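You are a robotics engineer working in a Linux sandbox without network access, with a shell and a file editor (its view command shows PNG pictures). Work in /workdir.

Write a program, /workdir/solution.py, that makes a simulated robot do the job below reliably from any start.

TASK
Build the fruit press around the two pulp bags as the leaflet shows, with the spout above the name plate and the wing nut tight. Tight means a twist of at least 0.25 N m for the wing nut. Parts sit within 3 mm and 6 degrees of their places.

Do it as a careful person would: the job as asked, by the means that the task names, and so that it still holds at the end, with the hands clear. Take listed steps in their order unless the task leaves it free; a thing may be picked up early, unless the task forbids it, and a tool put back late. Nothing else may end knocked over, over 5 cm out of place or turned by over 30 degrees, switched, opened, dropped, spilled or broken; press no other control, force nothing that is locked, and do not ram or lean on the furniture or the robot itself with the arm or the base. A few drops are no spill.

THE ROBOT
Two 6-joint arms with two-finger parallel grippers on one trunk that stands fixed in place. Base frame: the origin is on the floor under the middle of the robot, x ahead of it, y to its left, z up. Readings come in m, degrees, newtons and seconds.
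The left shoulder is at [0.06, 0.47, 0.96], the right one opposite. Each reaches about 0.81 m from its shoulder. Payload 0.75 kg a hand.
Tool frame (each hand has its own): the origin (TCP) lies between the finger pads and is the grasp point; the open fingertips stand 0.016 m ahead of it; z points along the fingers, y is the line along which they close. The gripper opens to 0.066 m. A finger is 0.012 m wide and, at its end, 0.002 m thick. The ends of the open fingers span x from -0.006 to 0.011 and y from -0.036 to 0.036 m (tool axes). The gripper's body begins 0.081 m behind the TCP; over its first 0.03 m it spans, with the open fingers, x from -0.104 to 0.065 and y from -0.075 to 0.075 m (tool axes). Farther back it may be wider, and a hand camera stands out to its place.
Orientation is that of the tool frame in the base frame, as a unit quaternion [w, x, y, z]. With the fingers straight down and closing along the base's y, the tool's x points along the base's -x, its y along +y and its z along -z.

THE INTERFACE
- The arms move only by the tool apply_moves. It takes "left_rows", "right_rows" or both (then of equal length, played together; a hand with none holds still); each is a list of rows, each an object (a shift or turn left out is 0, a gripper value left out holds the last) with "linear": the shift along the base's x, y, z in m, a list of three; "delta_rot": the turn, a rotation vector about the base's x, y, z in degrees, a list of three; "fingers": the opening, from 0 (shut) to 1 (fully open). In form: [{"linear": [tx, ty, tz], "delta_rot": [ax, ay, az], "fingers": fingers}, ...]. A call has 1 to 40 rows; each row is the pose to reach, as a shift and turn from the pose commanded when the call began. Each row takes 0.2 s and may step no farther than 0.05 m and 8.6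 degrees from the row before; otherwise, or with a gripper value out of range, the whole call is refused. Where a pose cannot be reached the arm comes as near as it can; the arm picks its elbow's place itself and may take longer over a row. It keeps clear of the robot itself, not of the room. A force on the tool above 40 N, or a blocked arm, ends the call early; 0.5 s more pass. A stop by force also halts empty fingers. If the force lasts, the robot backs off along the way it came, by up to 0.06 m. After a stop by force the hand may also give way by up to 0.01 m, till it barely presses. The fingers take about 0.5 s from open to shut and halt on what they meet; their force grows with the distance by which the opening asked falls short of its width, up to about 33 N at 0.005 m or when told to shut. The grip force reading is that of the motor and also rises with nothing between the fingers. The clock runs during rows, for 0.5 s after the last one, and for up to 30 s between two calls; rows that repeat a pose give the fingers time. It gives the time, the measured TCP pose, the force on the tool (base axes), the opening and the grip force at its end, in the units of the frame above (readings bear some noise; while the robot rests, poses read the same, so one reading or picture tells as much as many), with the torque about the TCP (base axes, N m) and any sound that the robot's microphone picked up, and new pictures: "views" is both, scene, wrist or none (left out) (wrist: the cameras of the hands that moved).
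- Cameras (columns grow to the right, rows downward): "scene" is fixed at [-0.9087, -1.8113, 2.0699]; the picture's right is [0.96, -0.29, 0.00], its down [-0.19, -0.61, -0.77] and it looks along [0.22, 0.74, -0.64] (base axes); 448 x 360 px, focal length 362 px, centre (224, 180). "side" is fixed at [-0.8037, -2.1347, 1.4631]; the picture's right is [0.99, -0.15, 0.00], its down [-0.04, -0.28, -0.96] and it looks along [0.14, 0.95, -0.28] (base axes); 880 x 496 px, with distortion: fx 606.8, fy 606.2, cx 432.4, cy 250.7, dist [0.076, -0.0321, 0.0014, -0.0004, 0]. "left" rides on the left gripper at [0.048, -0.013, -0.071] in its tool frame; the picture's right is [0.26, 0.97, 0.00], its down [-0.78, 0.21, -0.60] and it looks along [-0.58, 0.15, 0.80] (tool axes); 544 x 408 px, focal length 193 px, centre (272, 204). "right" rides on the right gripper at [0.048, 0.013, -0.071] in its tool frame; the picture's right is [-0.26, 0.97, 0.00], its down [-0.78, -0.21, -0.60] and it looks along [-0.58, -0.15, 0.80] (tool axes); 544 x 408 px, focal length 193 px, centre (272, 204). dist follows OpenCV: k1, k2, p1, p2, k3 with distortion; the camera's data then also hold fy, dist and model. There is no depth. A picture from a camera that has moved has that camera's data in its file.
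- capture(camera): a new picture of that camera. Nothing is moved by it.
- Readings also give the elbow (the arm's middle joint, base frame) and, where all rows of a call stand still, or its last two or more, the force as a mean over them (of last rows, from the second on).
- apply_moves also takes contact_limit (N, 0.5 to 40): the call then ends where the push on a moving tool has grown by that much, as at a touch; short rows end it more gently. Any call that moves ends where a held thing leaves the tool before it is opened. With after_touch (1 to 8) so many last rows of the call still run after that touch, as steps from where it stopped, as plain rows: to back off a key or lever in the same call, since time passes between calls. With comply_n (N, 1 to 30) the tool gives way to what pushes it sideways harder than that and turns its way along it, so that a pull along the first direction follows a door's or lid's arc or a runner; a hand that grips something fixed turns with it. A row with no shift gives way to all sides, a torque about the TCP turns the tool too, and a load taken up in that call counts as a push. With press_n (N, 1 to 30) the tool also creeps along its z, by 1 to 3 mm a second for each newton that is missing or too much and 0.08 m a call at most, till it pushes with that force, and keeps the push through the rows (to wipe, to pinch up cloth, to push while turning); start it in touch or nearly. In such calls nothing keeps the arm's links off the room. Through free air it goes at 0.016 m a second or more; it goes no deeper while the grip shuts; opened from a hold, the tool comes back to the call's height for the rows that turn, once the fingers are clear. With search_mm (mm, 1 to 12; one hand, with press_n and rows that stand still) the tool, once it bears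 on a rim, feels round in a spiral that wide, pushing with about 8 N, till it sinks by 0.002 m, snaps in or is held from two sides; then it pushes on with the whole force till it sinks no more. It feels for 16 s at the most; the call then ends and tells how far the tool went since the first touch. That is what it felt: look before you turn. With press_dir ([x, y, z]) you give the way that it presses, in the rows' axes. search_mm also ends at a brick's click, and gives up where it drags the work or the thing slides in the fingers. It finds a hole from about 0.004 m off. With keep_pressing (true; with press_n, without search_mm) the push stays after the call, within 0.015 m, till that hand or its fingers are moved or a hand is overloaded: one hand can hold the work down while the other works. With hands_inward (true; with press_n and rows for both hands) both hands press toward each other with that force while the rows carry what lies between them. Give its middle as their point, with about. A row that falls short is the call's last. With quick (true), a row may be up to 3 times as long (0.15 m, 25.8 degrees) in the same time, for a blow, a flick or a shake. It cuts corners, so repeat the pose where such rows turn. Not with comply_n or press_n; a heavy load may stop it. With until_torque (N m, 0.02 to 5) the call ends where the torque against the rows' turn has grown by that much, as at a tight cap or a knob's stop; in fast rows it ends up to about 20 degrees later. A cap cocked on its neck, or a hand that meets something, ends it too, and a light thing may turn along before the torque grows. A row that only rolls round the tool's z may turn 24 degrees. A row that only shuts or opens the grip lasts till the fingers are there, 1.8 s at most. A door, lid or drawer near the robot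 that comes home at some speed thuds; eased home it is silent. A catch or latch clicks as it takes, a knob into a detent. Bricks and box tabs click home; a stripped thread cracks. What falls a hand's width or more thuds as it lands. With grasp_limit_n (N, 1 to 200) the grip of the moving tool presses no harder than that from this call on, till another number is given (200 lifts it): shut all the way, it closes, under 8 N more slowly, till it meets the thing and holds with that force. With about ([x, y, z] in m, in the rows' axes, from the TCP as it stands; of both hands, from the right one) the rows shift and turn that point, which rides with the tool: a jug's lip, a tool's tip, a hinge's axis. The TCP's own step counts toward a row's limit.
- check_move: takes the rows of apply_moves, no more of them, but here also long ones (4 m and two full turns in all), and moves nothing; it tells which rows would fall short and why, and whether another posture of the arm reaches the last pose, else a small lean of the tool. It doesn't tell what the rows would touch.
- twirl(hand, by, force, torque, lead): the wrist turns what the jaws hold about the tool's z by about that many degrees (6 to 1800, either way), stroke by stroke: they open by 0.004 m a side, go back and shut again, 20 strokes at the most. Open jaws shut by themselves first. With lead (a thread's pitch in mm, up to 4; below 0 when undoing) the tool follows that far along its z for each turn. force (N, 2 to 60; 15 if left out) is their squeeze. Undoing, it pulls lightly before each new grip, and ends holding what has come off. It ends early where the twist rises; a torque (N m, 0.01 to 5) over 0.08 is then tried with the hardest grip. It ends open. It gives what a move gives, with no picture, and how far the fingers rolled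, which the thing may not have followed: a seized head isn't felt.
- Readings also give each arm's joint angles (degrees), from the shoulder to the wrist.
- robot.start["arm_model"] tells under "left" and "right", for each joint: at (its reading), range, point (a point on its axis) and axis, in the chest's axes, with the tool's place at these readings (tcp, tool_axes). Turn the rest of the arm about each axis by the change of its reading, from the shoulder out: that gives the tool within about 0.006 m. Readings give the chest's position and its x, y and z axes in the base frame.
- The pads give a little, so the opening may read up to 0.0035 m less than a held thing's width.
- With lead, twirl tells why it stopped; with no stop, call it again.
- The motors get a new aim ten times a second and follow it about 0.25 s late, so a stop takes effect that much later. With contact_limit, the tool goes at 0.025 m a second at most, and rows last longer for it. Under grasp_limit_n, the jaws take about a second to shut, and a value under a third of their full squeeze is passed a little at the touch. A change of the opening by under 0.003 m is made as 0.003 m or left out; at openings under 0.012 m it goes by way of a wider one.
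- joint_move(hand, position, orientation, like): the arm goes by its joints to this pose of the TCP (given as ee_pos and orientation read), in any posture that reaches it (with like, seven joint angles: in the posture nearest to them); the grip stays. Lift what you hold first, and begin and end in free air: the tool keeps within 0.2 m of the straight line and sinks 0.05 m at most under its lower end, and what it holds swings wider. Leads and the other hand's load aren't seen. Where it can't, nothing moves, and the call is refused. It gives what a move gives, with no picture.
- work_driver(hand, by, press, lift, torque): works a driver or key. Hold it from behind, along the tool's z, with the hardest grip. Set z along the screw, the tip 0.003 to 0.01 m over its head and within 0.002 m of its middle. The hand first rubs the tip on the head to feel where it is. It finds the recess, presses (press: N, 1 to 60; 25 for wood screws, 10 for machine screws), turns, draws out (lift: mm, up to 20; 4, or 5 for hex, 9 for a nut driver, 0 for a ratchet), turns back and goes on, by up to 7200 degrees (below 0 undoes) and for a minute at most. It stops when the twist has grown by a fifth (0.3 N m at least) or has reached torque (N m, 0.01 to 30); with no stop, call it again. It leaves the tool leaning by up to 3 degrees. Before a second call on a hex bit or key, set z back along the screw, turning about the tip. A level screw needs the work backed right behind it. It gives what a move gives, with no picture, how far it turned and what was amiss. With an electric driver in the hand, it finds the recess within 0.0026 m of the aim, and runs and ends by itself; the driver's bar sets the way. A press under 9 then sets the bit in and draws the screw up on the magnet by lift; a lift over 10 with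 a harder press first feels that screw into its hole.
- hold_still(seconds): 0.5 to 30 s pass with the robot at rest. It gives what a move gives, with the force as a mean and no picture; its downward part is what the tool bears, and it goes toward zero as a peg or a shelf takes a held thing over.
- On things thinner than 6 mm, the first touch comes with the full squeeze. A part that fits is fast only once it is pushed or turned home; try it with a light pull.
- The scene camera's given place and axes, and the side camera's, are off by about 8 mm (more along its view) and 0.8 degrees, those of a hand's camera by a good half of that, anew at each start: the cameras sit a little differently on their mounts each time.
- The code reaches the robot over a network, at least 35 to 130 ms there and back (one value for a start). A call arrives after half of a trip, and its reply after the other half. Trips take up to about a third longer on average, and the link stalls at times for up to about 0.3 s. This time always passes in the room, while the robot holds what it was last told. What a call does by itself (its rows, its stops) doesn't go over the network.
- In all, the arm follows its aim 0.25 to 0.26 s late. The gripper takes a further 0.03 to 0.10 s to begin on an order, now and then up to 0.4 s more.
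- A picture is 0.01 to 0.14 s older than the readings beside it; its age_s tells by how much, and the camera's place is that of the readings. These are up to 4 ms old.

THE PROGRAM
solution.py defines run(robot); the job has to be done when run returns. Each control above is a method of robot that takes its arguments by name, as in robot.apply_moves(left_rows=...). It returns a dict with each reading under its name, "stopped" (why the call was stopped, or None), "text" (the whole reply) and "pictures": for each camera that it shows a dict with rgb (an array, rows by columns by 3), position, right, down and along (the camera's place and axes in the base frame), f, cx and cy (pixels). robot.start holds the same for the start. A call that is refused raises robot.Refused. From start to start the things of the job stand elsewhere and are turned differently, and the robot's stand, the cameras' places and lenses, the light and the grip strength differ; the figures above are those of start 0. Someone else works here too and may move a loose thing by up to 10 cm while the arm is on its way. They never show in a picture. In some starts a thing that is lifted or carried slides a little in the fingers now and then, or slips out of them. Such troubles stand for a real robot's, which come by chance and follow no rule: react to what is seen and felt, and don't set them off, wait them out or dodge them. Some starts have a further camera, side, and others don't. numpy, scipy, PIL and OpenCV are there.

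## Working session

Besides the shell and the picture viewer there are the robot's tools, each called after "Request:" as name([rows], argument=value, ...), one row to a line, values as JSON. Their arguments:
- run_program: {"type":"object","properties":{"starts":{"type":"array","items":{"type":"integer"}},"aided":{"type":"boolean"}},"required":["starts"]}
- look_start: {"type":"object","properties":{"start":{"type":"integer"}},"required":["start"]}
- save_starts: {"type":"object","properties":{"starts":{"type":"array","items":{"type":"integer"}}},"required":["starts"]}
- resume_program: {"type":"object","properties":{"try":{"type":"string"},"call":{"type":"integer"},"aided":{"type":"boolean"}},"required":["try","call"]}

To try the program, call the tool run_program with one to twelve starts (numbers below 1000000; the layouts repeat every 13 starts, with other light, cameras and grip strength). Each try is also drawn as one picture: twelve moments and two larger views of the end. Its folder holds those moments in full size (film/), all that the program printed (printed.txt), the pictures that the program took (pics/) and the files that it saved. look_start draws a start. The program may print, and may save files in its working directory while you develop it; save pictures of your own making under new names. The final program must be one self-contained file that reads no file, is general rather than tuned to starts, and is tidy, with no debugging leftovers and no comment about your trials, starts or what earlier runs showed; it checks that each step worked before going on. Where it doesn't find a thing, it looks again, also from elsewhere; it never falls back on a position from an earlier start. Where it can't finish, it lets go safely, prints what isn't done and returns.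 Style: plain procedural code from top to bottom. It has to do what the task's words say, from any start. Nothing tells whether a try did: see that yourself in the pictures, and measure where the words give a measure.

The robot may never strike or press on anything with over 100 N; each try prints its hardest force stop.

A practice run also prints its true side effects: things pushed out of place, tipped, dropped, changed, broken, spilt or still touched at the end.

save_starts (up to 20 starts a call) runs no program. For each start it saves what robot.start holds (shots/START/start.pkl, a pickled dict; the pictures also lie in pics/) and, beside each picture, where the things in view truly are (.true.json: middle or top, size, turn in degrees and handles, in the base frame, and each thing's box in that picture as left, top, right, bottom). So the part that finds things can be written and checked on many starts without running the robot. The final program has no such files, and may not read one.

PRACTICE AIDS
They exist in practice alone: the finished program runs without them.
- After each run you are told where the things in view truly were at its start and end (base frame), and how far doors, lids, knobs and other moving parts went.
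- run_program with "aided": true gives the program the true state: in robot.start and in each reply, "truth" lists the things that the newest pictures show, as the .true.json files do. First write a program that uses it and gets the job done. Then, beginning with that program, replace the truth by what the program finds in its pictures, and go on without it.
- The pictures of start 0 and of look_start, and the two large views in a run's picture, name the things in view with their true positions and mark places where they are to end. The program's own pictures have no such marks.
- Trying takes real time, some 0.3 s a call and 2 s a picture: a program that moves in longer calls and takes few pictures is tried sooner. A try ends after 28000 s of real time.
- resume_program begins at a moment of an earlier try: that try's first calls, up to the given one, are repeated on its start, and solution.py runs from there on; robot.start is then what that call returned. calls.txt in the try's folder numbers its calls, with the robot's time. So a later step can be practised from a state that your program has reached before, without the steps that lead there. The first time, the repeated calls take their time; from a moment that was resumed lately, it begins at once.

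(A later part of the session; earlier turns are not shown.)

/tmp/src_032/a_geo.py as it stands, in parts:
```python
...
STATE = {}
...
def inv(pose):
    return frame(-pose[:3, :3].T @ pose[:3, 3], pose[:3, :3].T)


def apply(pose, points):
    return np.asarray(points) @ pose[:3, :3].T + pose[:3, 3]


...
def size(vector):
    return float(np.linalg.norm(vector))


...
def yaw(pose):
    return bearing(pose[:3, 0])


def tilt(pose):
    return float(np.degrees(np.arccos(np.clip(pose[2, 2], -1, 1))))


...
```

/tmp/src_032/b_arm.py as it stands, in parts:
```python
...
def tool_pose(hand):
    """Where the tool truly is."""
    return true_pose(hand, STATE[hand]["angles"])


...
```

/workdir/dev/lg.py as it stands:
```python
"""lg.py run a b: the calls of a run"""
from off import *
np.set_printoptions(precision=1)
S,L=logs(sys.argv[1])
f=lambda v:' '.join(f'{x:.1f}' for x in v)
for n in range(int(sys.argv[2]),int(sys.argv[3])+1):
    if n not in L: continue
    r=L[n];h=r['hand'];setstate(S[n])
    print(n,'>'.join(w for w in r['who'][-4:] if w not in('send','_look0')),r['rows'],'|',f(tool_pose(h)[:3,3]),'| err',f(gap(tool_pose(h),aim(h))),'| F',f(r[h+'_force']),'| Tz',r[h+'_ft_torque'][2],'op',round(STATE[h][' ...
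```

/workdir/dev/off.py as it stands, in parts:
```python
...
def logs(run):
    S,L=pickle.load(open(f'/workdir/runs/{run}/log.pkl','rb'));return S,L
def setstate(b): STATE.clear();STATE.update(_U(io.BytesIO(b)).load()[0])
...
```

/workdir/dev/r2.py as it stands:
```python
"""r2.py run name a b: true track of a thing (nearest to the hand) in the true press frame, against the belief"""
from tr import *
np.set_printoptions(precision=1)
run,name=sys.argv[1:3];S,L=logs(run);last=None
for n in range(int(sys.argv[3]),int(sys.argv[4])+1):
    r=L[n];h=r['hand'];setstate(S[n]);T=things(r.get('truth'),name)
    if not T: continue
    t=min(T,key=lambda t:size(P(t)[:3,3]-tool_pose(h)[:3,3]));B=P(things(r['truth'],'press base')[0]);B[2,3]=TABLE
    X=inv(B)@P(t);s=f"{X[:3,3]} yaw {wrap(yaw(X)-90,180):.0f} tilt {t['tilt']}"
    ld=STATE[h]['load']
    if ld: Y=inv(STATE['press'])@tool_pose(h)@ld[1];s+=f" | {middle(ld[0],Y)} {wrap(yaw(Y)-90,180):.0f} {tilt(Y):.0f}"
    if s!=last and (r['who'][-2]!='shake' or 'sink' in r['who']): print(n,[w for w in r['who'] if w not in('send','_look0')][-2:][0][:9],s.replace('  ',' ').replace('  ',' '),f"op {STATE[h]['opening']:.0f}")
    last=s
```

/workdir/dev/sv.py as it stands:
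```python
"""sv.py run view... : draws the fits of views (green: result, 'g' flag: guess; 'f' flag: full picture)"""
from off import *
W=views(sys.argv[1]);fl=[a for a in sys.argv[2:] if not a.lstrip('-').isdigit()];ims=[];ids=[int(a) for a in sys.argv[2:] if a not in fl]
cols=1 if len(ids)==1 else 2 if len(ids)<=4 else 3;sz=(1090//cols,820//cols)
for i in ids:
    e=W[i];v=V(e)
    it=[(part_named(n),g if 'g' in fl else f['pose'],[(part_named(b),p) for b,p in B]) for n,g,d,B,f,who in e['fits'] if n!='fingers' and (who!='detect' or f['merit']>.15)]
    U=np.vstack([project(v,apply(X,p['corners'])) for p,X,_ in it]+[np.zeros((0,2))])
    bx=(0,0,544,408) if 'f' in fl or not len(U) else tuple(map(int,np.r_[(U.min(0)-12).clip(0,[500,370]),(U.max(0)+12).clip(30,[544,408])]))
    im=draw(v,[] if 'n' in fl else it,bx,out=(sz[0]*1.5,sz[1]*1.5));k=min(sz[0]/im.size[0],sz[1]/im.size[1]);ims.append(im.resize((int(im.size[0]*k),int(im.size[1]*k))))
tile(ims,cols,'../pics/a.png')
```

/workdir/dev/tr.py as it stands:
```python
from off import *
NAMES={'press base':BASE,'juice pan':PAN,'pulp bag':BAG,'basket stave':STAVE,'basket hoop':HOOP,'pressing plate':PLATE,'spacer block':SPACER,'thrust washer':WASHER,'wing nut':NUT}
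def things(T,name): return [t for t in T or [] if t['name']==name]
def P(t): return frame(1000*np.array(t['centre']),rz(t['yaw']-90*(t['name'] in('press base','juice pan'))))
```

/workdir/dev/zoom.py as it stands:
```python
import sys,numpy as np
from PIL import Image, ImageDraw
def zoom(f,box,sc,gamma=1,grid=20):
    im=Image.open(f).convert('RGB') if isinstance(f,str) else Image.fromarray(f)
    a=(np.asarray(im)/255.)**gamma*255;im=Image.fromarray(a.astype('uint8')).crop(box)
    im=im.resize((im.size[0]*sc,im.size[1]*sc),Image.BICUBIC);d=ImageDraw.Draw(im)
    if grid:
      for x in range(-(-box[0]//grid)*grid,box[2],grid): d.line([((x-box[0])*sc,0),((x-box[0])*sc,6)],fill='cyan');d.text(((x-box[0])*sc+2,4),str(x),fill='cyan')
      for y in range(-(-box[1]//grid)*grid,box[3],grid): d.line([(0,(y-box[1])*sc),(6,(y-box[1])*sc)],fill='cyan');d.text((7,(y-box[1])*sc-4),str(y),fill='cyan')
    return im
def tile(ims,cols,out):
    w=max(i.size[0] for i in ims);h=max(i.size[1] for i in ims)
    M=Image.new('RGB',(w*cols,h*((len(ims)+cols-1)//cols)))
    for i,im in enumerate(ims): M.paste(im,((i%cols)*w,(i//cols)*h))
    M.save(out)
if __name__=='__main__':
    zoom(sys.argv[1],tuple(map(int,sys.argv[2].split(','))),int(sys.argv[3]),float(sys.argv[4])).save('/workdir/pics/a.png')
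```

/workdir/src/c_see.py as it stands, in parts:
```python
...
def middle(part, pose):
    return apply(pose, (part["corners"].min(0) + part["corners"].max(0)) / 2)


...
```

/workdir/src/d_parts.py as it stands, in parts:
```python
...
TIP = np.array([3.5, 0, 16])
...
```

```bash
cd /workdir/dev; python r2.py 033_start37 'pulp bag' 322 366; python lg.py 033_start37 344 366 1 | cut -c1-230; python sv.py 033_start37 57 58 59 60
```

```text
322 move [-304.2 -331.8 33. ] yaw -75 tilt 11 op 66
333 close_on [-305.5 -328.9 33. ] yaw -72 tilt 9 | [-306.4 -329.8 30.6] -75 15 op 28
334 move [-303.4 -329.7 68. ] yaw -72 tilt 10 | [-304.3 -330.8 66.4] -74 16 op 28
335 look [-304.4 -329.8 69. ] yaw -72 tilt 10 | [-305.7 -331.4 69.4] -72 18 op 28
336 move [-304.4 -329.8 265. ] yaw -72 tilt 9 | [-305.9 -330.4 265.4] -72 17 op 28
337 move [-210. -238.2 239. ] yaw -33 tilt 58 | [-209.8 -240. 237. ] -46 65 op 28
338 move [-70.7 -75.4 244. ] yaw -38 tilt 47 | [-69. -72.9 243. ] -31 56 op 28
339 move [-21.9 -1.9 169. ] yaw -0 tilt 11 | [-23. 0.2 169.3] -1 1 op 27
340 move [-21.7 -3.9 94. ] yaw 1 tilt 10 | [-22.7 -1.6 95.1] 0 1 op 27
341 move [-22.7 -4. 89. ] yaw 1 tilt 10 | [-23.4 -1.9 89.5] 0 0 op 27
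346 look [-22. -0.9 88. ] yaw 1 tilt 10 | [-22.5 0.5 88.4] 0 1 op 27
347 move [-21.1 0.2 81. ] yaw -0 tilt 10 | [-21.6 1.3 81.6] -0 0 op 27
348 sink [-21. -0.8 79. ] yaw -0 tilt 10 | [-21.6 0.1 79.2] -0 0 op 27
349 sink [-23.2 1. 79. ] yaw -0 tilt 10 op 27
350 let_go [-22.8 8. 76. ] yaw 1 tilt 0 op 36
364 move [-21.7 7.1 77. ] yaw 1 tilt 1 op 49
365 let_off [-22.7 7. 76. ] yaw 1 tilt 0 op 58
366 move [-22.8 8. 76. ] yaw 1 tilt 0 op 57
344 line_up>settle>shake 13 | 350.9 -104.3 836.9 | err -0.6 1.3 -4.0 0.5 0.4 0.0 | F 0.3 -1.1 -2.9 | Tz 0.08 op 26.9 | dq -0.0 0.3 0.1 -0.3 0.1 0.4 q [52 49 74 75 35 77]
345 line_up>settle>shake 13 | 351.5 -106.8 841.4 | err 0.0 -1.2 0.4 -0.3 -0.1 0.1 | F 3.4 -1.7 -3.2 | Tz -0.03 op 26.9 | dq 0.1 0.1 -0.1 0.4 -0.1 -0.4 q [52 48 74 76 35 76]
346 work_down>line_up>look>look 1 | 351.4 -106.9 841.5 | err -0.1 -1.3 0.5 -0.3 -0.1 0.1 | F 1.7 -1.6 -3.7 | Tz -0.01 op 26.9 | dq 0.1 0.1 -0.1 0.4 -0.1 -0.3 q [52 48 74 76 35 76]
347 sink>move>move 8 | 350.7 -107.6 834.8 | err -1.0 -1.2 5.5 -0.3 -0.4 -0.2 | F -2.6 3.5 0.0 | Tz 0.03 op 26.9 | dq 0.1 -0.6 0.1 -0.1 0.0 -0.0 q [52 49 73 76 36 75]
348 lower>sink>shake 13 | 350.8 -106.4 832.5 | err -0.8 0.0 3.2 -0.0 -0.2 -0.1 | F -3.1 5.0 0.0 | Tz -0.03 op 26.9 | dq 0.1 -0.5 0.3 -0.3 -0.1 0.1 q [52 49 73 76 36 75]
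349 lower>sink>shake 13 | 353.1 -109.1 832.3 | err 0.6 -2.6 6.0 -0.5 -0.3 0.1 | F 4.1 -4.9 -1.5 | Tz -0.08 op 26.9 | dq 0.2 -0.4 -0.3 -0.1 -0.2 0.3 q [52 50 73 76 35 75]
350 build_in>let_go>fingers 6 | 352.6 -109.0 832.3 | err 0.1 -2.5 6.0 -0.5 -0.2 0.1 | F -3.1 3.5 0.7 | Tz 0.05 op 36.0 | dq 0.2 -0.4 -0.3 0.0 -0.1 0.3 q [52 50 73 77 36 75]
351 let_go>move>move 14 | 353.5 -93.6 857.2 | err -0.6 0.4 0.7 -0.0 0.0 -0.0 | F 3.2 -2.9 -1.8 | Tz 0.02 op 36.0 | dq 0.0 -0.2 0.3 0.2 0.0 -0.2 q [51 45 76 74 37 77]
352 build_in>check_seat>look>look 1 | 353.5 -93.8 857.5 | err -0.6 0.2 1.0 -0.1 0.1 0.0 | F 2.5 -3.1 -2.5 | Tz 0.0 op 36.0 | dq 0.0 -0.2 0.2 0.1 0.1 -0.0 q [51 45 76 74 37 77]
353 travel>move>move 5 | 352.9 -93.9 861.8 | err -1.1 0.2 1.0 -0.2 0.0 -0.0 | F 0.7 -1.0 -1.3 | Tz 0.01 op 36.0 | dq 0.1 -0.2 0.4 0.5 -0.0 -0.4 q [51 45 77 74 37 78]
354 travel>move>move 22 | 336.4 -68.7 938.7 | err 0.7 -0.6 -7.4 0.5 0.4 -0.5 | F 0.6 0.0 -2.7 | Tz -0.05 op 66.1 | dq -0.1 1.1 -0.6 0.3 0.4 -0.6 q [ 58  39  57  13  61 143]
355 travel>move>move 4 | 337.2 -68.2 937.2 | err -0.3 -2.8 1.2 -0.3 -0.3 -0.2 | F 4.2 -6.8 0.3 | Tz 0.01 op 66.1 | dq 0.2 0.2 -0.5 -0.1 -0.1 0.0 q [ 58  39  58  12  60 143]
356 check_seat>close_view>look>look 1 | 337.1 -68.2 937.3 | err -0.4 -2.8 1.3 -0.3 -0.3 -0.2 | F 4.6 -7.0 -0.1 | Tz 0.07 op 66.1 | dq 0.2 0.2 -0.5 -0.2 -0.1 0.1 q [ 58  39  58  12  60 143]
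357 persist>let_off>fingers 6 | 335.3 -65.9 936.0 | err -2.1 -0.5 -0.0 0.4 0.1 -0.4 | F -0.3 0.4 -1.8 | Tz 0.0 op 66.1 | dq 0.2 0.2 -0.4 -0.1 0.6 0.0 q [ 58  39  58  12  61 143]
358 rise>move>move 6 | 336.0 -66.8 962.2 | err -1.4 -1.3 1.2 0.2 0.2 -0.1 | F 0.8 -2.0 0.7 | Tz 0.07 op 66.1 | dq 0.2 0.3 -0.9 -0.1 0.8 0.3 q [ 58  38  54  12  65 145]
359 rise>move>move 8 | 338.5 -64.4 1011.7 | err 1.0 1.1 1.7 0.1 -0.3 -0.0 | F -1.9 2.5 -2.2 | Tz -0.05 op 66.1 | dq -0.1 -0.1 -0.1 -0.2 0.2 -0.1 q [ 58  38  45  11  74 147]
360 view_from_above>move>move 22 | 302.6 -33.9 1019.2 | err 3.7 -2.2 -4.0 0.4 0.5 0.5 | F 5.1 -8.4 2.0 | Tz 0.03 op 66.1 | dq -0.3 1.2 -1.3 0.2 0.7 0.3 q [62 24 66  2 63 39]
361 view_from_above>move>move 13 | 288.0 -20.5 1022.6 | err -0.4 -1.1 -0.3 0.2 0.2 -0.2 | F 1.2 -2.1 0.0 | Tz 0.04 op 66.1 | dq 0.0 0.4 -0.6 0.2 0.5 -0.2 q [64 19 73  0 60 -1]
362 find_press>view_from_above>look>look 1 | 287.9 -20.6 1022.7 | err -0.5 -1.1 -0.2 0.3 0.2 -0.1 | F -0.4 -0.9 -0.2 | Tz 0.02 op 66.1 | dq 0.1 0.4 -0.7 0.0 0.6 0.0 q [64 20 73  0 60 -1]
363 travel>move>move 22 | 330.0 -80.9 1001.9 | err -2.4 1.7 6.3 -0.2 -0.4 -0.5 | F -5.1 7.1 -1.1 | Tz -0.1 op 46.9 | dq 0.1 -0.8 0.2 -0.1 0.4 -0.3 q [56 31 64 28 52 74]
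364 travel>move>move 22 | 353.3 -118.4 956.2 | err 0.0 0.0 0.0 0.0 0.0 0.0 | F -2.4 11.1 3.3 | Tz -0.34 op 48.6 | dq 0.0 0.0 0.0 0.0 0.0 0.0 q [53 39 68 59 38 99]
365 persist>let_off>fingers 6 | 357.8 -116.0 955.7 | err 4.5 2.4 -0.5 0.2 -0.4 0.3 | F 3.0 4.0 0.5 | Tz -0.57 op 57.7 | dq -0.4 -0.0 0.0 -0.3 -0.1 -0.1 q [53 39 68 59 38 99]
366 rise>move>move 6 | 357.0 -122.9 987.3 | err 3.7 -4.5 6.1 -1.0 -0.6 0.9 | F 3.3 -4.4 -0.6 | Tz 0.0 op 56.7 | dq 0.2 0.3 -1.2 -0.1 -1.0 0.5 q [ 53  38  65  55  39 104]
```

View /workdir/pics/a.png

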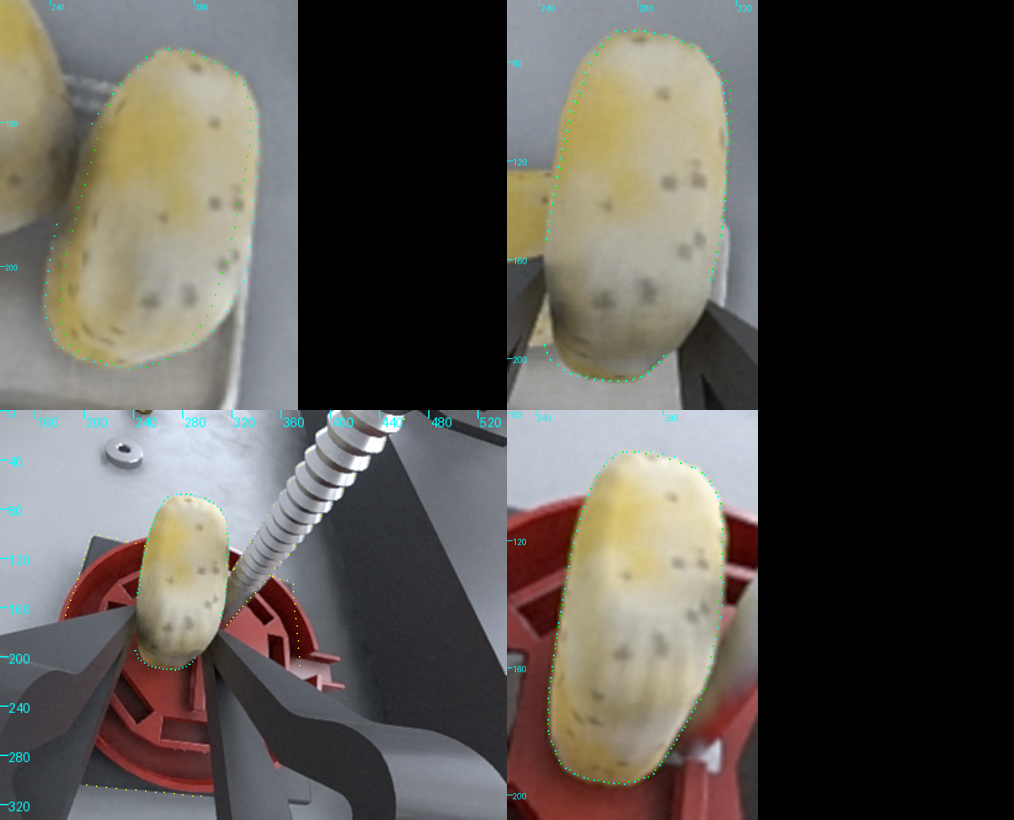

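```bash
cd /workdir; sed 's/  */ /g; s/\[ /[/g; s/\. / /g' runs/033_start27/notes.txt | awk '/practice drop/{p=1} p' | grep -v -E 'sight_press|find_press|check_seat|STOPPED' | cut -c1-100 | head -90; cd dev;  python r2.py 033_start27 'pulp bag' 290 500 | grep -v -E '^[0-9]+ move'
```

```text
[290 v62] MISHAP practice drop
[303 v65] sight_loose pulp bag 0.40 0.47 [-0.6 1 -0.2 -0 -0 2 ]
[303 v65] sight_loose pulp bag 0.60 0.71 [0.5 -0.8 -2.3 -3.2 -1.7 1.9]
[308 v66] sight_loose pulp bag 0.31 0.47 [-0.1 1.1 -0.1 -0 -0 -4.8]
[308 v66] sight_loose pulp bag 0.33 0.50 [1.5 1.4 0.7 0.2 -4.4 -4.5]
[317 v67] sight_load pulp bag 0.17 0.29 [0.6 0.4 0.6 -0 -0.1 0.4]
[317 v67] sight_load pulp bag 0.24 0.37 [-6.3 1.6 4.1 2.5 13 -1.5]
[317 v67] room 6.61
[328 v68] sight_load pulp bag 0.23 0.37 [0.2 -0.2 0.2 0.1 -0.1 0.3]
[328 v68] sight_load pulp bag 0.24 0.37 [0.2 -0.1 -0 1.2 -0.4 0.3]
[328 v68] miss [0.7 4 -1.2 0.4 -0.1 0.7]
[333 v69] sight_load pulp bag 0.24 0.37 [0.1 0.2 -0.1 0.1 -0.1 0.2]
[333 v69] sight_load pulp bag 0.24 0.37 [0.2 0.1 -0 -0.1 -0.2 0.4]
[333 v69] miss [-0 0.3 2.2 -0.1 0.1 0.4]
[336 v69] down 0.50 [1.3 -2 5.8 -1 -0.4 0.1]
[342 v70] sight_load pulp bag 0.25 0.38 [0 -0.1 -0.1 0.1 -0.1 0.1]
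[342 v70] sight_load pulp bag 0.25 0.37 [-0.2 -2.1 -0.6 -3.3 0.4 0.2]
[342 v70] miss [1.1 2.5 -2 0.2 0 0.3]
[347 v71] sight_load pulp bag 0.24 0.35 [-0.1 -0.3 -0.3 0.1 -0.1 0 ]
[347 v71] sight_load pulp bag 0.26 0.37 [-0.3 -1.6 -0.3 -3.4 0.6 0.5]
[347 v71] miss [-1.5 -0.6 1.6 -0.2 0.1 -0.6]
[352 v72] sight_load pulp bag 0.28 0.41 [-0 0 -0.1 -0 -0.1 0.1]
[352 v72] sight_load pulp bag 0.28 0.41 [-0.1 -1.3 -0.2 -3.1 0.4 0.5]
[352 v72] miss [-0.4 -0.5 1 -0 0.2 -0.6]
[355 v72] down 0.50 [-0.8 -1.3 4.5 -0.5 -0.4 -0.4]
[361 v73] sight_load pulp bag 0.31 0.45 [0.1 0.1 0 -0.1 -0.1 0.1]
[361 v73] sight_load pulp bag 0.34 0.49 [-0.2 -1.6 -0.4 -3.2 0.4 0.6]
[361 v73] miss [-0.4 -0.6 -2.5 0.2 -0.2 0.2]
[366 v74] sight_load pulp bag 0.29 0.42 [-0 -0.2 -0.1 -0.2 -0 0.1]
[366 v74] sight_load pulp bag 0.33 0.47 [-0.2 -2 -0.4 -3.9 0.5 0.5]
[366 v74] miss [1.1 1 2.4 0.2 -0.2 -0.3]
[371 v75] sight_load pulp bag 0.30 0.44 [0.1 -0.2 -0.1 -0.2 -0.1 -0 ]
[371 v75] sight_load pulp bag 0.35 0.48 [-0.2 -2.3 -0.6 -3.9 0.4 0.4]
[371 v75] miss [0 1.1 -2.1 0.4 0.2 0.1]
[376 v76] sight_load pulp bag 0.32 0.46 [0.1 0.1 0.1 -0.3 -0.1 -0 ]
[376 v76] sight_load pulp bag 0.36 0.50 [-0.1 -1.7 -0.3 -3.6 0.2 0.4]
[376 v76] miss [0.9 0.5 0.4 0.2 0.1 0.2]
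[379 v76] down 0.50 [-0.2 -2.3 4.3 -0.7 -0.1 -0.3]
[382 v77] SITS pulp bag 1.77 [3 -4.8 3 9.4 -4.4 0.1]
[385 v78] SITS pulp bag 1.97 [-2.4 -7.5 -0.7 9 2.7 -0.2]
[385 v78] sight_loose pulp bag 0.56 0.71 [-0 -0.1 -0.1 0 0 0 ]
[385 v78] sight_loose pulp bag 0.57 0.72 [-0.2 0.1 -0.3 0.6 0.4 0 ]
[385 v78] MISHAP the pulp bag does not sit at its place
[394 v80] sight_loose pulp bag 0.29 0.40 [1.1 0 -0.1 -0 -0 -2.1]
[394 v80] sight_loose pulp bag 0.51 0.71 [3.7 -1.5 0.2 -4 -7 0.4]
[405 v81] sight_load pulp bag 0.33 0.46 [-0.9 -1.8 1.6 -0.7 0.2 -0.4]
[405 v81] sight_load pulp bag 0.36 0.51 [-0.5 -0.5 2.3 2.8 -0.6 -0.6]
[405 v81] room 5.90
[412 v82] sight_load pulp bag 0.31 0.45 [0.7 -1.7 -0.3 -0.4 -0.2 0.5]
[412 v82] sight_load pulp bag 0.34 0.49 [0.5 -1.1 -1 2.7 -1 1 ]
[412 v82] miss [3.6 3.4 4.3 0.1 -0 -0 ]
[417 v83] sight_load pulp bag 0.32 0.48 [-0.1 -0.9 0.2 -0.3 -0 0.2]
[417 v83] sight_load pulp bag 0.34 0.53 [-0.1 -3.5 -0.2 -5.7 0.9 0.3]
[417 v83] miss [2.2 -1.7 3.5 -0 0.2 1.5]
[422 v84] sight_load pulp bag 0.34 0.48 [0 -0.2 -0.9 0 -0.1 0.2]
[422 v84] sight_load pulp bag 0.38 0.55 [-0.1 -2.7 -1.2 -5.3 0.9 0.2]
[422 v84] miss [2.5 1.7 -0.8 0.2 0.2 -1.4]
[427 v85] sight_load pulp bag 0.35 0.49 [0.1 -0.2 -0.2 -0.1 -0.1 0.3]
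[427 v85] sight_load pulp bag 0.36 0.52 [-0 -2.1 -0.3 -4.6 0.9 0.3]
[427 v85] miss [2.7 1.9 2.9 0.1 -0.2 0.3]
[430 v85] down 0.50 [-2.7 -1.8 1.2 -0.1 0.3 -0.6]
[433 v86] SITS pulp bag 1.30 [-2.4 -2.8 0.1 0 -0 0.7]
[435 v87] SITS pulp bag 1.71 [-4.8 -1.6 0.5 4.3 2.5 -0.4]
[435 v87] sight_loose pulp bag 0.48 0.62 [-0.1 -0 0 0 0 -0.1]
[435 v87] sight_loose pulp bag 0.52 0.66 [-0.6 1.4 -2 4.4 0.7 -0.9]
[435 v87] MISHAP the pulp bag does not sit at its place
[444 v89] sight_loose pulp bag 0.38 0.51 [1.2 0.3 -0.2 -0 0 -2.3]
[444 v89] sight_loose pulp bag 0.51 0.70 [3.8 0.5 -0.4 1 -6.2 0.5]
[453 v89] MISHAP the fingers missed the pulp bag
[464 v92] sight_loose pulp bag 0.35 0.45 [-3.2 -1.2 0.2 -0 -0 -5 ]
[464 v92] sight_loose pulp bag 0.50 0.62 [-0.3 4.9 5.4 6.8 -4.8 -7.3]
[467 v93] sight_loose pulp bag 0.37 0.47 [0.9 0 0.2 -0 0 -1.7]
[467 v93] sight_loose pulp bag 0.56 0.76 [4.1 -2.8 1.8 -8.1 -6.9 1.9]
[476 v93] MISHAP the fingers missed the pulp bag
[497 v101] sight_loose pulp bag 0.36 0.47 [-0.1 -1.7 0.2 0 -0 5.1]
[497 v101] sight_loose pulp bag 0.50 0.64 [4.1 0.4 -1.7 6.5 -6.4 4.3]
[499 v101] MISHAP stopped in row 15 (left hand): the force on the tool passed its limit at 52 N (the
[504 v101] real 849.06 cpu 71.60 MB 324
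291 let_off [-205.2 -470.6 31. ] yaw -47 tilt 0 op 0
315 close_on [-222.4 -414.1 31. ] yaw -80 tilt 1 | [-221.5 -416.5 29.3] -85 8 op 28
317 look [-219.8 -416.5 66. ] yaw -80 tilt 0 | [-218.9 -419.7 67.2] -87 18 op 28
328 look [-24.7 4.1 86. ] yaw 5 tilt 17 | [-22.8 3.9 89.7] -1 0 op 28
333 look [-24.7 0. 85. ] yaw 5 tilt 16 | [-22.6 0.4 86.3] -0 0 op 28
335 sink [-26. 0.7 81. ] yaw 6 tilt 17 | [-23.7 0.7 81.7] 0 1 op 28
336 sink [-26. 0.7 81. ] yaw 5 tilt 17 | [-24. 1.2 81.8] 0 1 op 28
342 look [-25.2 2. 90. ] yaw 5 tilt 16 | [-23.1 2.6 90.5] -0 0 op 28
347 look [-26.4 -1.4 87. ] yaw 5 tilt 15 | [-25. -0.8 86.9] 1 0 op 28
352 look [-25.5 -1.2 87. ] yaw 5 tilt 15 | [-23.9 -0.5 87.5] 1 0 op 28
354 sink [-26. 0.7 83. ] yaw 4 tilt 16 | [-23.7 2.4 83.2] -0 1 op 28
355 sink [-24.7 0. 81. ] yaw 4 tilt 16 | [-23. 1.2 80.5] -0 1 op 28
361 look [-23.3 -1.7 91. ] yaw 4 tilt 15 | [-21.6 -0.8 91. ] -0 0 op 28
366 look [-22.8 0.5 86. ] yaw 4 tilt 15 | [-20.5 1.1 86.1] 0 0 op 28
371 look [-22.8 0.5 91. ] yaw 3 tilt 14 | [-21.4 1. 90.6] -0 0 op 28
376 look [-21.6 -0.2 88. ] yaw 3 tilt 14 | [-20.4 0.7 88.1] -0 0 op 28
378 sink [-22.8 0.5 80. ] yaw 3 tilt 14 | [-21.1 0.8 80.2] -0 0 op 28
379 sink [-23. 1.5 80. ] yaw 3 tilt 14 op 28
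380 let_go [-25.2 10.2 76. ] yaw 3 tilt 0 op 36
401 sink [-26.2 10. 76. ] yaw 1 tilt 0 op 46
402 sink [-26.2 10. 76. ] yaw -0 tilt 0 op 45
403 close_on [-27.6 11.7 76. ] yaw -0 tilt 0 | [-29.2 9.7 79.6] 3 6 op 27
405 look [-23. 5.6 79. ] yaw -0 tilt 2 | [-23.9 5.3 84. ] 2 7 op 27
412 look [-20.6 4.1 81. ] yaw 1 tilt 6 | [-19.9 4.1 84.2] 0 0 op 27
417 look [-20.4 -1. 85. ] yaw 1 tilt 7 | [-19.9 -1.2 85. ] -1 0 op 27
422 look [-20.1 2.2 90. ] yaw 2 tilt 7 | [-20.3 2.3 89.3] 1 0 op 27
427 look [-20.1 2.2 87. ] yaw 1 tilt 7 | [-20.4 2.4 85.6] -0 0 op 27
429 sink [-20.6 0. 79. ] yaw 1 tilt 6 | [-20.4 1. 77.8] -0 0 op 27
430 sink [-19.9 1.2 78. ] yaw 1 tilt 6 op 27
431 let_go [-20.6 4.1 76. ] yaw -0 tilt 0 op 37
453 close_on [-19.6 4.4 76. ] yaw 4 tilt 0 op 38
454 let_off [-20.6 4.1 76. ] yaw 4 tilt 0 op 46
476 close_on [-19.9 5.3 76. ] yaw 5 tilt 0 op 39
477 let_off [-20.9 5.1 76. ] yaw 5 tilt 0 op 47
```

```bash
cd /workdir/dev; cat tr.py off.py r3.py; ls ../runs
```

```text
from off import *
NAMES={'press base':BASE,'juice pan':PAN,'pulp bag':BAG,'basket stave':STAVE,'basket hoop':HOOP,'pressing plate':PLATE,'spacer block':SPACER,'thrust washer':WASHER,'wing nut':NUT}
def things(T,name): return [t for t in T or [] if t['name']==name]
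def P(t): return frame(1000*np.array(t['centre']),rz(t['yaw']-90*(t['name'] in('press base','juice pan'))))
"""offline harness: loads the program's source into this namespace"""
import glob,pickle,sys,time
for _f in sorted(glob.glob('/workdir/src/[a-y]_*.py')): exec(compile(open(_f).read(),_f,'exec'))
from zoom import zoom,tile
np.set_printoptions(precision=2,suppress=True,linewidth=170)
def reset(): STATE.clear();STATE.update(values=np.zeros(30),left={},right={},sightings=[],marks={},misfit=0.0,loose=[],built=[],press=frame())
def draw(view,items,box=None,sc=3,gamma=.8,out=None):
    from PIL import ImageDraw
    pts=[seen_edges(view,*it)[1] for it in items];U=np.vstack(pts+[np.zeros((0,2))])
    if box is None: box=(max(0,int(U[:,0].min())-14),max(0,int(U[:,1].min())-14),min(544,int(U[:,0].max())+14),min(408,int(U[:,1].max())+14)) if len(U) else (0,0,544,408)
    if out: sc=max(1,int(min(out[0]/(box[2]-box[0]),out[1]/(box[3]-box[1]))))
    im=zoom(view['image'].astype(np.uint8),box,sc,gamma,40);d=ImageDraw.Draw(im)
    for P,col in zip(pts,['lime','cyan','yellow','magenta','white','blue']*9):
        for x,y in (P+.5-box[:2])*sc: d.rectangle([x-(sc>1),y-(sc>1),x,y],fill=col)
    return im
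def views(run): return pickle.load(open(f'/workdir/runs/{run}/views.pkl','rb'))
def V(e,values=None):
    reset();STATE['values']=e['values'] if values is None else values;STATE[e['hand']]['cast']=e['cast']
    return make_view(e['hand'],e['pic'],e['angles'],e['opening'])
def part_named(n): return next(p for p in globals().values() if isinstance(p,dict) and p.get('name')==n and 'lumps' in p)
import io
class _U(pickle.Unpickler):
    def persistent_load(self,n): return part_named(n)
def logs(run):
    S,L=pickle.load(open(f'/workdir/runs/{run}/log.pkl','rb'));return S,L
def setstate(b): STATE.clear();STATE.update(_U(io.BytesIO(b)).load()[0])
def note(*a): print(*a)
from tr import *
np.set_printoptions(precision=1)
for run in sys.argv[1:]:
  S,L=logs(run)
  for n in L:
    r=L[n];h=r['hand']
    if not(r['who'][-3:-1] in(['let_go','fingers'],['close_on','fingers'])): continue
    c='close_on' in r['who']
    setstate(S[n if c else n-2]);ld=STATE[h]['load']
    if not ld or ld[0] is not BAG: continue
    def tr(m):
        T=things(L[m]['truth'],'pulp bag');t=min(T,key=lambda t:size(P(t)[:3,3]-tool_pose(h)[:3,3]));B=P(things(L[m]['truth'],'press base')[0]);B[2,3]=TABLE
        X=inv(B)@P(t);return t,f"{X[:3,3].round().astype(int)} y{wrap(yaw(X)-90,180):.0f} t{t['tilt']}"
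    if c:
        ty=bearing(tool_pose(h)[:3,1])-90
        print(run[-2:],n,'skew',*[f"{wrap(tr(m)[0]['yaw']-ty,180):.0f}" for m in (n-1,n+1)],f"op {STATE[h]['opening']:.1f} lean {180-tilt(tool_pose(h)):.0f} camtop {tool_pose(h)[2,0]>0}",end=' ')
    else:
        Y=inv(STATE['press'])@tool_pose(h)@ld[1];print('belief',middle(BAG,Y).round().astype(int),'true',tr(n-1)[1],'>',tr(n+1)[1],'end',tr(min(max(L),n+330))[1] if things(L[min(max(L),n+330)]['truth'],'pulp bag') else '')
002_start1
003_start1
004_start1
005_start1
006_start0
006_start3
006_start5
006_start8
007_start0
007_start3
008_start0
008_start3
008_start5
008_start8
009_start0
009_start3
009_start5
009_start8
010_start0
011_start0
012_start0
013_start0
014_start0
015_start0
016_start0
016_start3
016_start5
016_start8
017_start8
018_start8
019_start8
020_start8
021_start0
021_start3
021_start5
022_start0
022_start3
023_start3
024_start3
025_start0
025_start11
025_start3
026_start3
027_start0
028_start0
029_start0
030_start0
031_start14
031_start15
031_start16
031_start17
031_start19
031_start24
032_start20
032_start21
032_start22
032_start23
032_start25
032_start27
032_start28
032_start30
033_start27
033_start29
033_start31
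033_start32
033_start37
033_start41
```

```bash
cd /workdir; sed 's/  */ /g; s/\[ /[/g; s/\. / /g' runs/033_start41/notes.txt | awk '/^\[737/{p=1} /^\[830/{p=0} p' | grep -v -E 'sight_press|find_press|check_seat|STOPPED' | cut -c1-100 | head -44; cd dev; cat > r10.py <<'E'
"""r10.py run name a b: true track of a thing (nearest to the hand) in the world, against the belief"""
from tr import *
np.set_printoptions(precision=0)
run,name=sys.argv[1:3];S,L=logs(run);last=None
for n in range(int(sys.argv[3]),int(sys.argv[4])+1):
    r=L[n];h=r['hand'];setstate(S[n]);T=things(r.get('truth'),name)
    if not T: continue
    t=min(T,key=lambda t:size(P(t)[:3,3]-tool_pose(h)[:3,3]))
    X=P(t);s=f"{X[:3,3]} yaw {yaw(X):.0f} tilt {t['tilt']}"
    ld=STATE[h]['load']
    if ld: Y=tool_pose(h)@ld[1];G=inv(ld[1]);s+=f" | {middle(ld[0],Y)} {tilt(Y):.0f} tip {apply(G,TIP)} lean {180-tilt(G):.0f}"
    w=[w for w in r['who'] if w not in('send','_look0','move','_move0','shake','fingers')]
    if s!=last and w[-1] not in('travel','settle','rise'): print(n,w[-1][:9],s.replace('  ',' ').replace('  ',' ').replace('. ',' '),f"op {STATE[h]['opening']:.0f}");last=s
E
python r10.py 033_start41 'basket stave' 737 915
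```

```text
[737 v138] MISHAP practice drop
[747 v141] sight_loose stave 0.76 0.77 [-0.6 -0 -0.6 0 -0.1 0.8]
[747 v141] sight_loose stave 0.79 0.80 [-0.9 -0.1 -0.3 -1.3 3.5 0.7]
[751 v142] sight_loose stave 0.79 0.80 [0.6 1.2 0.5 0.1 0 -0.1]
[751 v142] sight_loose stave 0.81 0.82 [0.4 1.5 0.7 0.7 0.3 0 ]
[761 v143] sight_load stave 0.81 0.85 [0.5 0.4 0.8 0 0.1 -0.4]
[761 v143] sight_load stave 0.82 0.85 [0.5 0.2 0.8 -0.1 0.1 -0.5]
[761 v143] room -39.75
[767 v144] sight_load stave 0.46 0.74 [0.1 -0.1 -0 0.1 -0.1 0.1]
[767 v144] sight_load stave 0.46 0.75 [0.2 -0.1 -0 0.1 -0.2 0.1]
[773 v145] sight_loose stave 0.62 0.75 [0.4 0.9 -2.3 -0 -0.1 0.4]
[773 v145] sight_loose stave 0.64 0.77 [0.2 0.6 -2.6 -0.4 -0.5 0.4]
[780 v146] sight_load stave 0.45 0.74 [0.1 -0.7 0.3 0.2 -0.1 0.4]
[780 v146] sight_load stave 0.46 0.76 [0.5 -0.2 0.5 0.6 -0.3 0.5]
[780 v146] room -40.59
[782 v147] sight_load stave 0.48 0.75 [0.2 0 -0.1 0 -0.2 0.1]
[782 v147] sight_load stave 0.50 0.77 [0.4 0.2 0 0.1 -0.4 0.2]
[788 v148] sight_loose stave 0.62 0.75 [-0.1 0.5 -0.8 -0.1 -0 -0.2]
[788 v148] sight_loose stave 0.63 0.77 [-0.2 0.2 -0.7 -0.8 -0.4 -0.2]
[795 v149] sight_load stave 0.45 0.74 [0.6 -0.5 0.4 0 0.1 0.7]
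[795 v149] sight_load stave 0.46 0.76 [0.9 -0.2 0.6 0.2 -0 0.8]
[795 v149] room -40.40
[797 v150] sight_load stave 0.49 0.75 [0.1 0 0 -0.1 -0.1 0.1]
[797 v150] sight_load stave 0.49 0.76 [0.2 0.1 0.1 -0.1 -0.2 0.2]
[803 v151] sight_loose stave 0.64 0.76 [0.1 0.5 -0.8 -0.1 -0 -0.1]
[803 v151] sight_loose stave 0.65 0.78 [-0.1 0.2 -0.9 -0.6 -0.2 -0.1]
[811 v152] sight_load stave 0.45 0.75 [-0.4 -0.1 0.4 0 -0 -0.2]
[811 v152] sight_load stave 0.45 0.75 [-0.3 -0 0.4 0.1 -0.1 -0.2]
[811 v152] room -39.84
[813 v153] sight_load stave 0.47 0.73 [0 -0.1 -0.1 -0.1 0 0.1]
[813 v153] sight_load stave 0.47 0.73 [0 -0.1 -0.1 -0.1 0.1 0.1]
[819 v154] sight_loose stave 0.62 0.75 [0.3 0.5 -1.2 -0.1 -0 -0.3]
[819 v154] sight_loose stave 0.64 0.76 [0.1 0.2 -1.4 -0.6 -0.3 -0.3]
[826 v155] sight_load stave 0.46 0.73 [-0.7 -0.3 0.6 0 0 -0.4]
[826 v155] sight_load stave 0.47 0.74 [-0.5 -0.1 0.7 0.2 -0 -0.4]
[826 v155] MISHAP no grip on the stave suits
737 pick_up [ 547 -414 755.] yaw 14 tilt 90 | [ 548 -437 802.] 81 tip [-0 1 62.] lean 68 op 38
738 let_off [ 547 -414 755.] yaw 14 tilt 90 op 0
742 view_from [ 372 -141 829.] yaw 73 tilt 0 op 66
743 look [ 368 -104 829.] yaw 118 tilt 0 op 66
744 view_from [ 547 -414 755.] yaw 14 tilt 90 op 66
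759 close_on [ 547 -414 755.] yaw 14 tilt 90 | [ 553 -413 754.] 90 tip [-0 1 61.] lean 68 op 29
760 pick_up [ 545 -414 793.] yaw 14 tilt 90 | [ 550 -413 792.] 90 tip [-0 1 61.] lean 68 op 29
761 look [ 545 -414 793.] yaw 14 tilt 90 | [ 550 -413 793.] 90 tip [ 0 2 61.] lean 68 op 29
767 look [ 266 -317 776.] yaw 160 tilt 90 | [ 270 -320 774.] 90 tip [ 0 2 61.] lean 68 op 29
768 sink [ 266 -318 756.] yaw 160 tilt 90 | [ 270 -321 755.] 90 tip [ 0 2 61.] lean 68 op 29
769 sink [ 267 -317 757.] yaw 160 tilt 90 op 29
770 let_go [ 267 -317 755.] yaw 160 tilt 90 op 44
778 close_on [ 266 -316 755.] yaw 161 tilt 90 | [ 271 -319 754.] 90 tip [-0 1 59.] lean 68 op 29
779 pick_up [ 268 -315 795.] yaw 161 tilt 90 | [ 272 -318 793.] 90 tip [-0 1 59.] lean 68 op 29
780 look [ 268 -315 795.] yaw 161 tilt 90 | [ 272 -319 794.] 90 tip [ 0 2 60.] lean 68 op 29
782 look [ 264 -317 775.] yaw 160 tilt 90 | [ 268 -321 774.] 90 tip [-0 2 60.] lean 68 op 29
783 sink [ 264 -317 755.] yaw 160 tilt 90 | [ 268 -321 754.] 90 tip [-0 2 60.] lean 68 op 29
784 sink [ 266 -316 756.] yaw 160 tilt 90 op 29
785 let_go [ 266 -316 755.] yaw 160 tilt 90 op 44
793 close_on [ 265 -316 755.] yaw 161 tilt 90 | [ 269 -318 754.] 90 tip [ 0 2 61.] lean 68 op 29
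794 pick_up [ 265 -316 796.] yaw 161 tilt 90 | [ 269 -318 794.] 90 tip [ 0 2 61.] lean 68 op 29
795 look [ 265 -316 796.] yaw 161 tilt 90 | [ 269 -319 794.] 90 tip [-0 2 61.] lean 68 op 29
797 look [ 265 -318 776.] yaw 160 tilt 90 | [ 269 -321 775.] 90 tip [-0 2 61.] lean 68 op 29
798 sink [ 266 -317 755.] yaw 160 tilt 90 | [ 270 -320 754.] 90 tip [-0 2 61.] lean 68 op 29
799 sink [ 267 -316 756.] yaw 160 tilt 90 op 29
800 let_go [ 267 -316 755.] yaw 160 tilt 90 op 44
809 close_on [ 266 -316 755.] yaw 160 tilt 90 | [ 271 -319 754.] 90 tip [ 0 2 60.] lean 68 op 29
810 pick_up [ 266 -316 796.] yaw 160 tilt 90 | [ 271 -318 795.] 90 tip [ 0 2 60.] lean 68 op 29
811 look [ 266 -316 796.] yaw 160 tilt 90 | [ 270 -319 795.] 90 tip [ 0 2 60.] lean 68 op 29
813 look [ 265 -318 775.] yaw 160 tilt 90 | [ 269 -321 774.] 90 tip [ 0 2 60.] lean 68 op 29
814 sink [ 265 -317 756.] yaw 160 tilt 90 | [ 269 -320 755.] 90 tip [ 0 2 60.] lean 68 op 29
815 sink [ 266 -317 756.] yaw 160 tilt 90 op 29
816 let_go [ 266 -317 755.] yaw 160 tilt 90 op 44
824 close_on [ 267 -317 755.] yaw 159 tilt 90 | [ 271 -319 754.] 90 tip [-0 1 60.] lean 68 op 29
825 pick_up [ 266 -316 796.] yaw 159 tilt 90 | [ 270 -319 795.] 90 tip [-0 1 60.] lean 68 op 29
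826 look [ 266 -316 796.] yaw 159 tilt 90 | [ 270 -319 795.] 90 tip [ 0 2 60.] lean 68 op 29
827 let_off [ 267 -316 796.] yaw 159 tilt 90 | [ 270 -319 795.] 90 tip [ 0 2 60.] lean 68 op 29
830 look [ 266 -319 774.] yaw 160 tilt 90 | [ 269 -321 773.] 91 tip [ 0 2 60.] lean 68 op 29
831 sink [ 267 -317 756.] yaw 160 tilt 90 | [ 271 -321 755.] 90 tip [ 0 2 60.] lean 68 op 29
832 sink [ 266 -317 755.] yaw 160 tilt 90 op 29
836 view_from [ 348 -170 829.] yaw 29 tilt 0 op 66
837 view_from [ 368 -104 829.] yaw 118 tilt 0 op 66
841 look [ 266 -317 755.] yaw 160 tilt 90 op 44
846 close_on [ 266 -318 755.] yaw 160 tilt 90 | [ 271 -320 754.] 90 tip [-0 1 61.] lean 68 op 29
847 pick_up [ 267 -316 796.] yaw 160 tilt 91 | [ 272 -319 794.] 90 tip [-0 1 61.] lean 68 op 29
848 look [ 267 -317 796.] yaw 160 tilt 90 | [ 271 -319 795.] 89 tip [ 0 2 61.] lean 68 op 29
850 look [ 266 -318 774.] yaw 160 tilt 90 | [ 270 -321 774.] 90 tip [ 0 2 62.] lean 68 op 29
851 sink [ 266 -317 755.] yaw 160 tilt 90 | [ 270 -320 754.] 90 tip [ 0 2 62.] lean 68 op 29
852 sink [ 266 -316 756.] yaw 160 tilt 90 op 29
853 let_go [ 266 -316 755.] yaw 160 tilt 90 op 44
862 close_on [ 266 -317 755.] yaw 160 tilt 90 | [ 271 -319 754.] 90 tip [-0 1 60.] lean 68 op 29
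863 pick_up [ 268 -315 797.] yaw 160 tilt 90 | [ 272 -318 795.] 90 tip [-0 1 60.] lean 68 op 29
864 look [ 268 -315 797.] yaw 160 tilt 90 | [ 271 -318 796.] 90 tip [ 0 2 61.] lean 68 op 29
866 look [ 264 -318 774.] yaw 160 tilt 90 | [ 268 -321 773.] 90 tip [ 0 2 61.] lean 68 op 29
867 sink [ 266 -318 755.] yaw 160 tilt 90 | [ 270 -321 755.] 90 tip [ 0 2 61.] lean 68 op 29
868 sink [ 266 -317 755.] yaw 160 tilt 90 op 29
878 close_on [ 266 -317 755.] yaw 160 tilt 90 | [ 270 -320 753.] 90 tip [ 0 2 59.] lean 68 op 29
879 pick_up [ 267 -316 796.] yaw 161 tilt 90 | [ 271 -319 795.] 90 tip [ 0 2 59.] lean 68 op 29
880 look [ 267 -316 796.] yaw 160 tilt 90 | [ 270 -319 795.] 90 tip [ 0 2 60.] lean 68 op 29
882 look [ 264 -319 776.] yaw 160 tilt 90 | [ 268 -323 774.] 91 tip [ 0 2 60.] lean 68 op 29
883 sink [ 266 -318 756.] yaw 160 tilt 90 | [ 270 -321 755.] 90 tip [ 0 2 60.] lean 68 op 29
884 sink [ 266 -316 756.] yaw 160 tilt 90 op 29
885 let_go [ 266 -316 755.] yaw 160 tilt 90 op 44
894 close_on [ 267 -316 755.] yaw 160 tilt 90 | [ 271 -319 754.] 90 tip [-0 1 60.] lean 68 op 29
895 pick_up [ 266 -317 795.] yaw 160 tilt 90 | [ 271 -319 794.] 90 tip [-0 1 60.] lean 68 op 29
896 look [ 266 -317 795.] yaw 160 tilt 90 | [ 270 -320 795.] 90 tip [ 0 1 61.] lean 68 op 29
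898 look [ 265 -318 775.] yaw 160 tilt 90 | [ 269 -321 774.] 90 tip [ 0 1 61.] lean 68 op 29
899 sink [ 265 -318 756.] yaw 160 tilt 90 | [ 269 -321 756.] 90 tip [ 0 1 61.] lean 68 op 29
900 sink [ 266 -316 756.] yaw 160 tilt 90 op 29
901 let_go [ 266 -316 755.] yaw 160 tilt 90 op 44
909 close_on [ 267 -317 755.] yaw 159 tilt 90 | [ 272 -319 754.] 90 tip [-0 1 61.] lean 68 op 29
910 pick_up [ 267 -317 796.] yaw 159 tilt 90 | [ 272 -319 794.] 90 tip [-0 1 61.] lean 68 op 29
911 look [ 267 -317 796.] yaw 159 tilt 90 | [ 271 -319 795.] 90 tip [ 0 2 61.] lean 68 op 29
915 look [ 265 -318 775.] yaw 160 tilt 90 | [ 269 -320 774.] 90 tip [ 0 2 61.] lean 68 op 29
```

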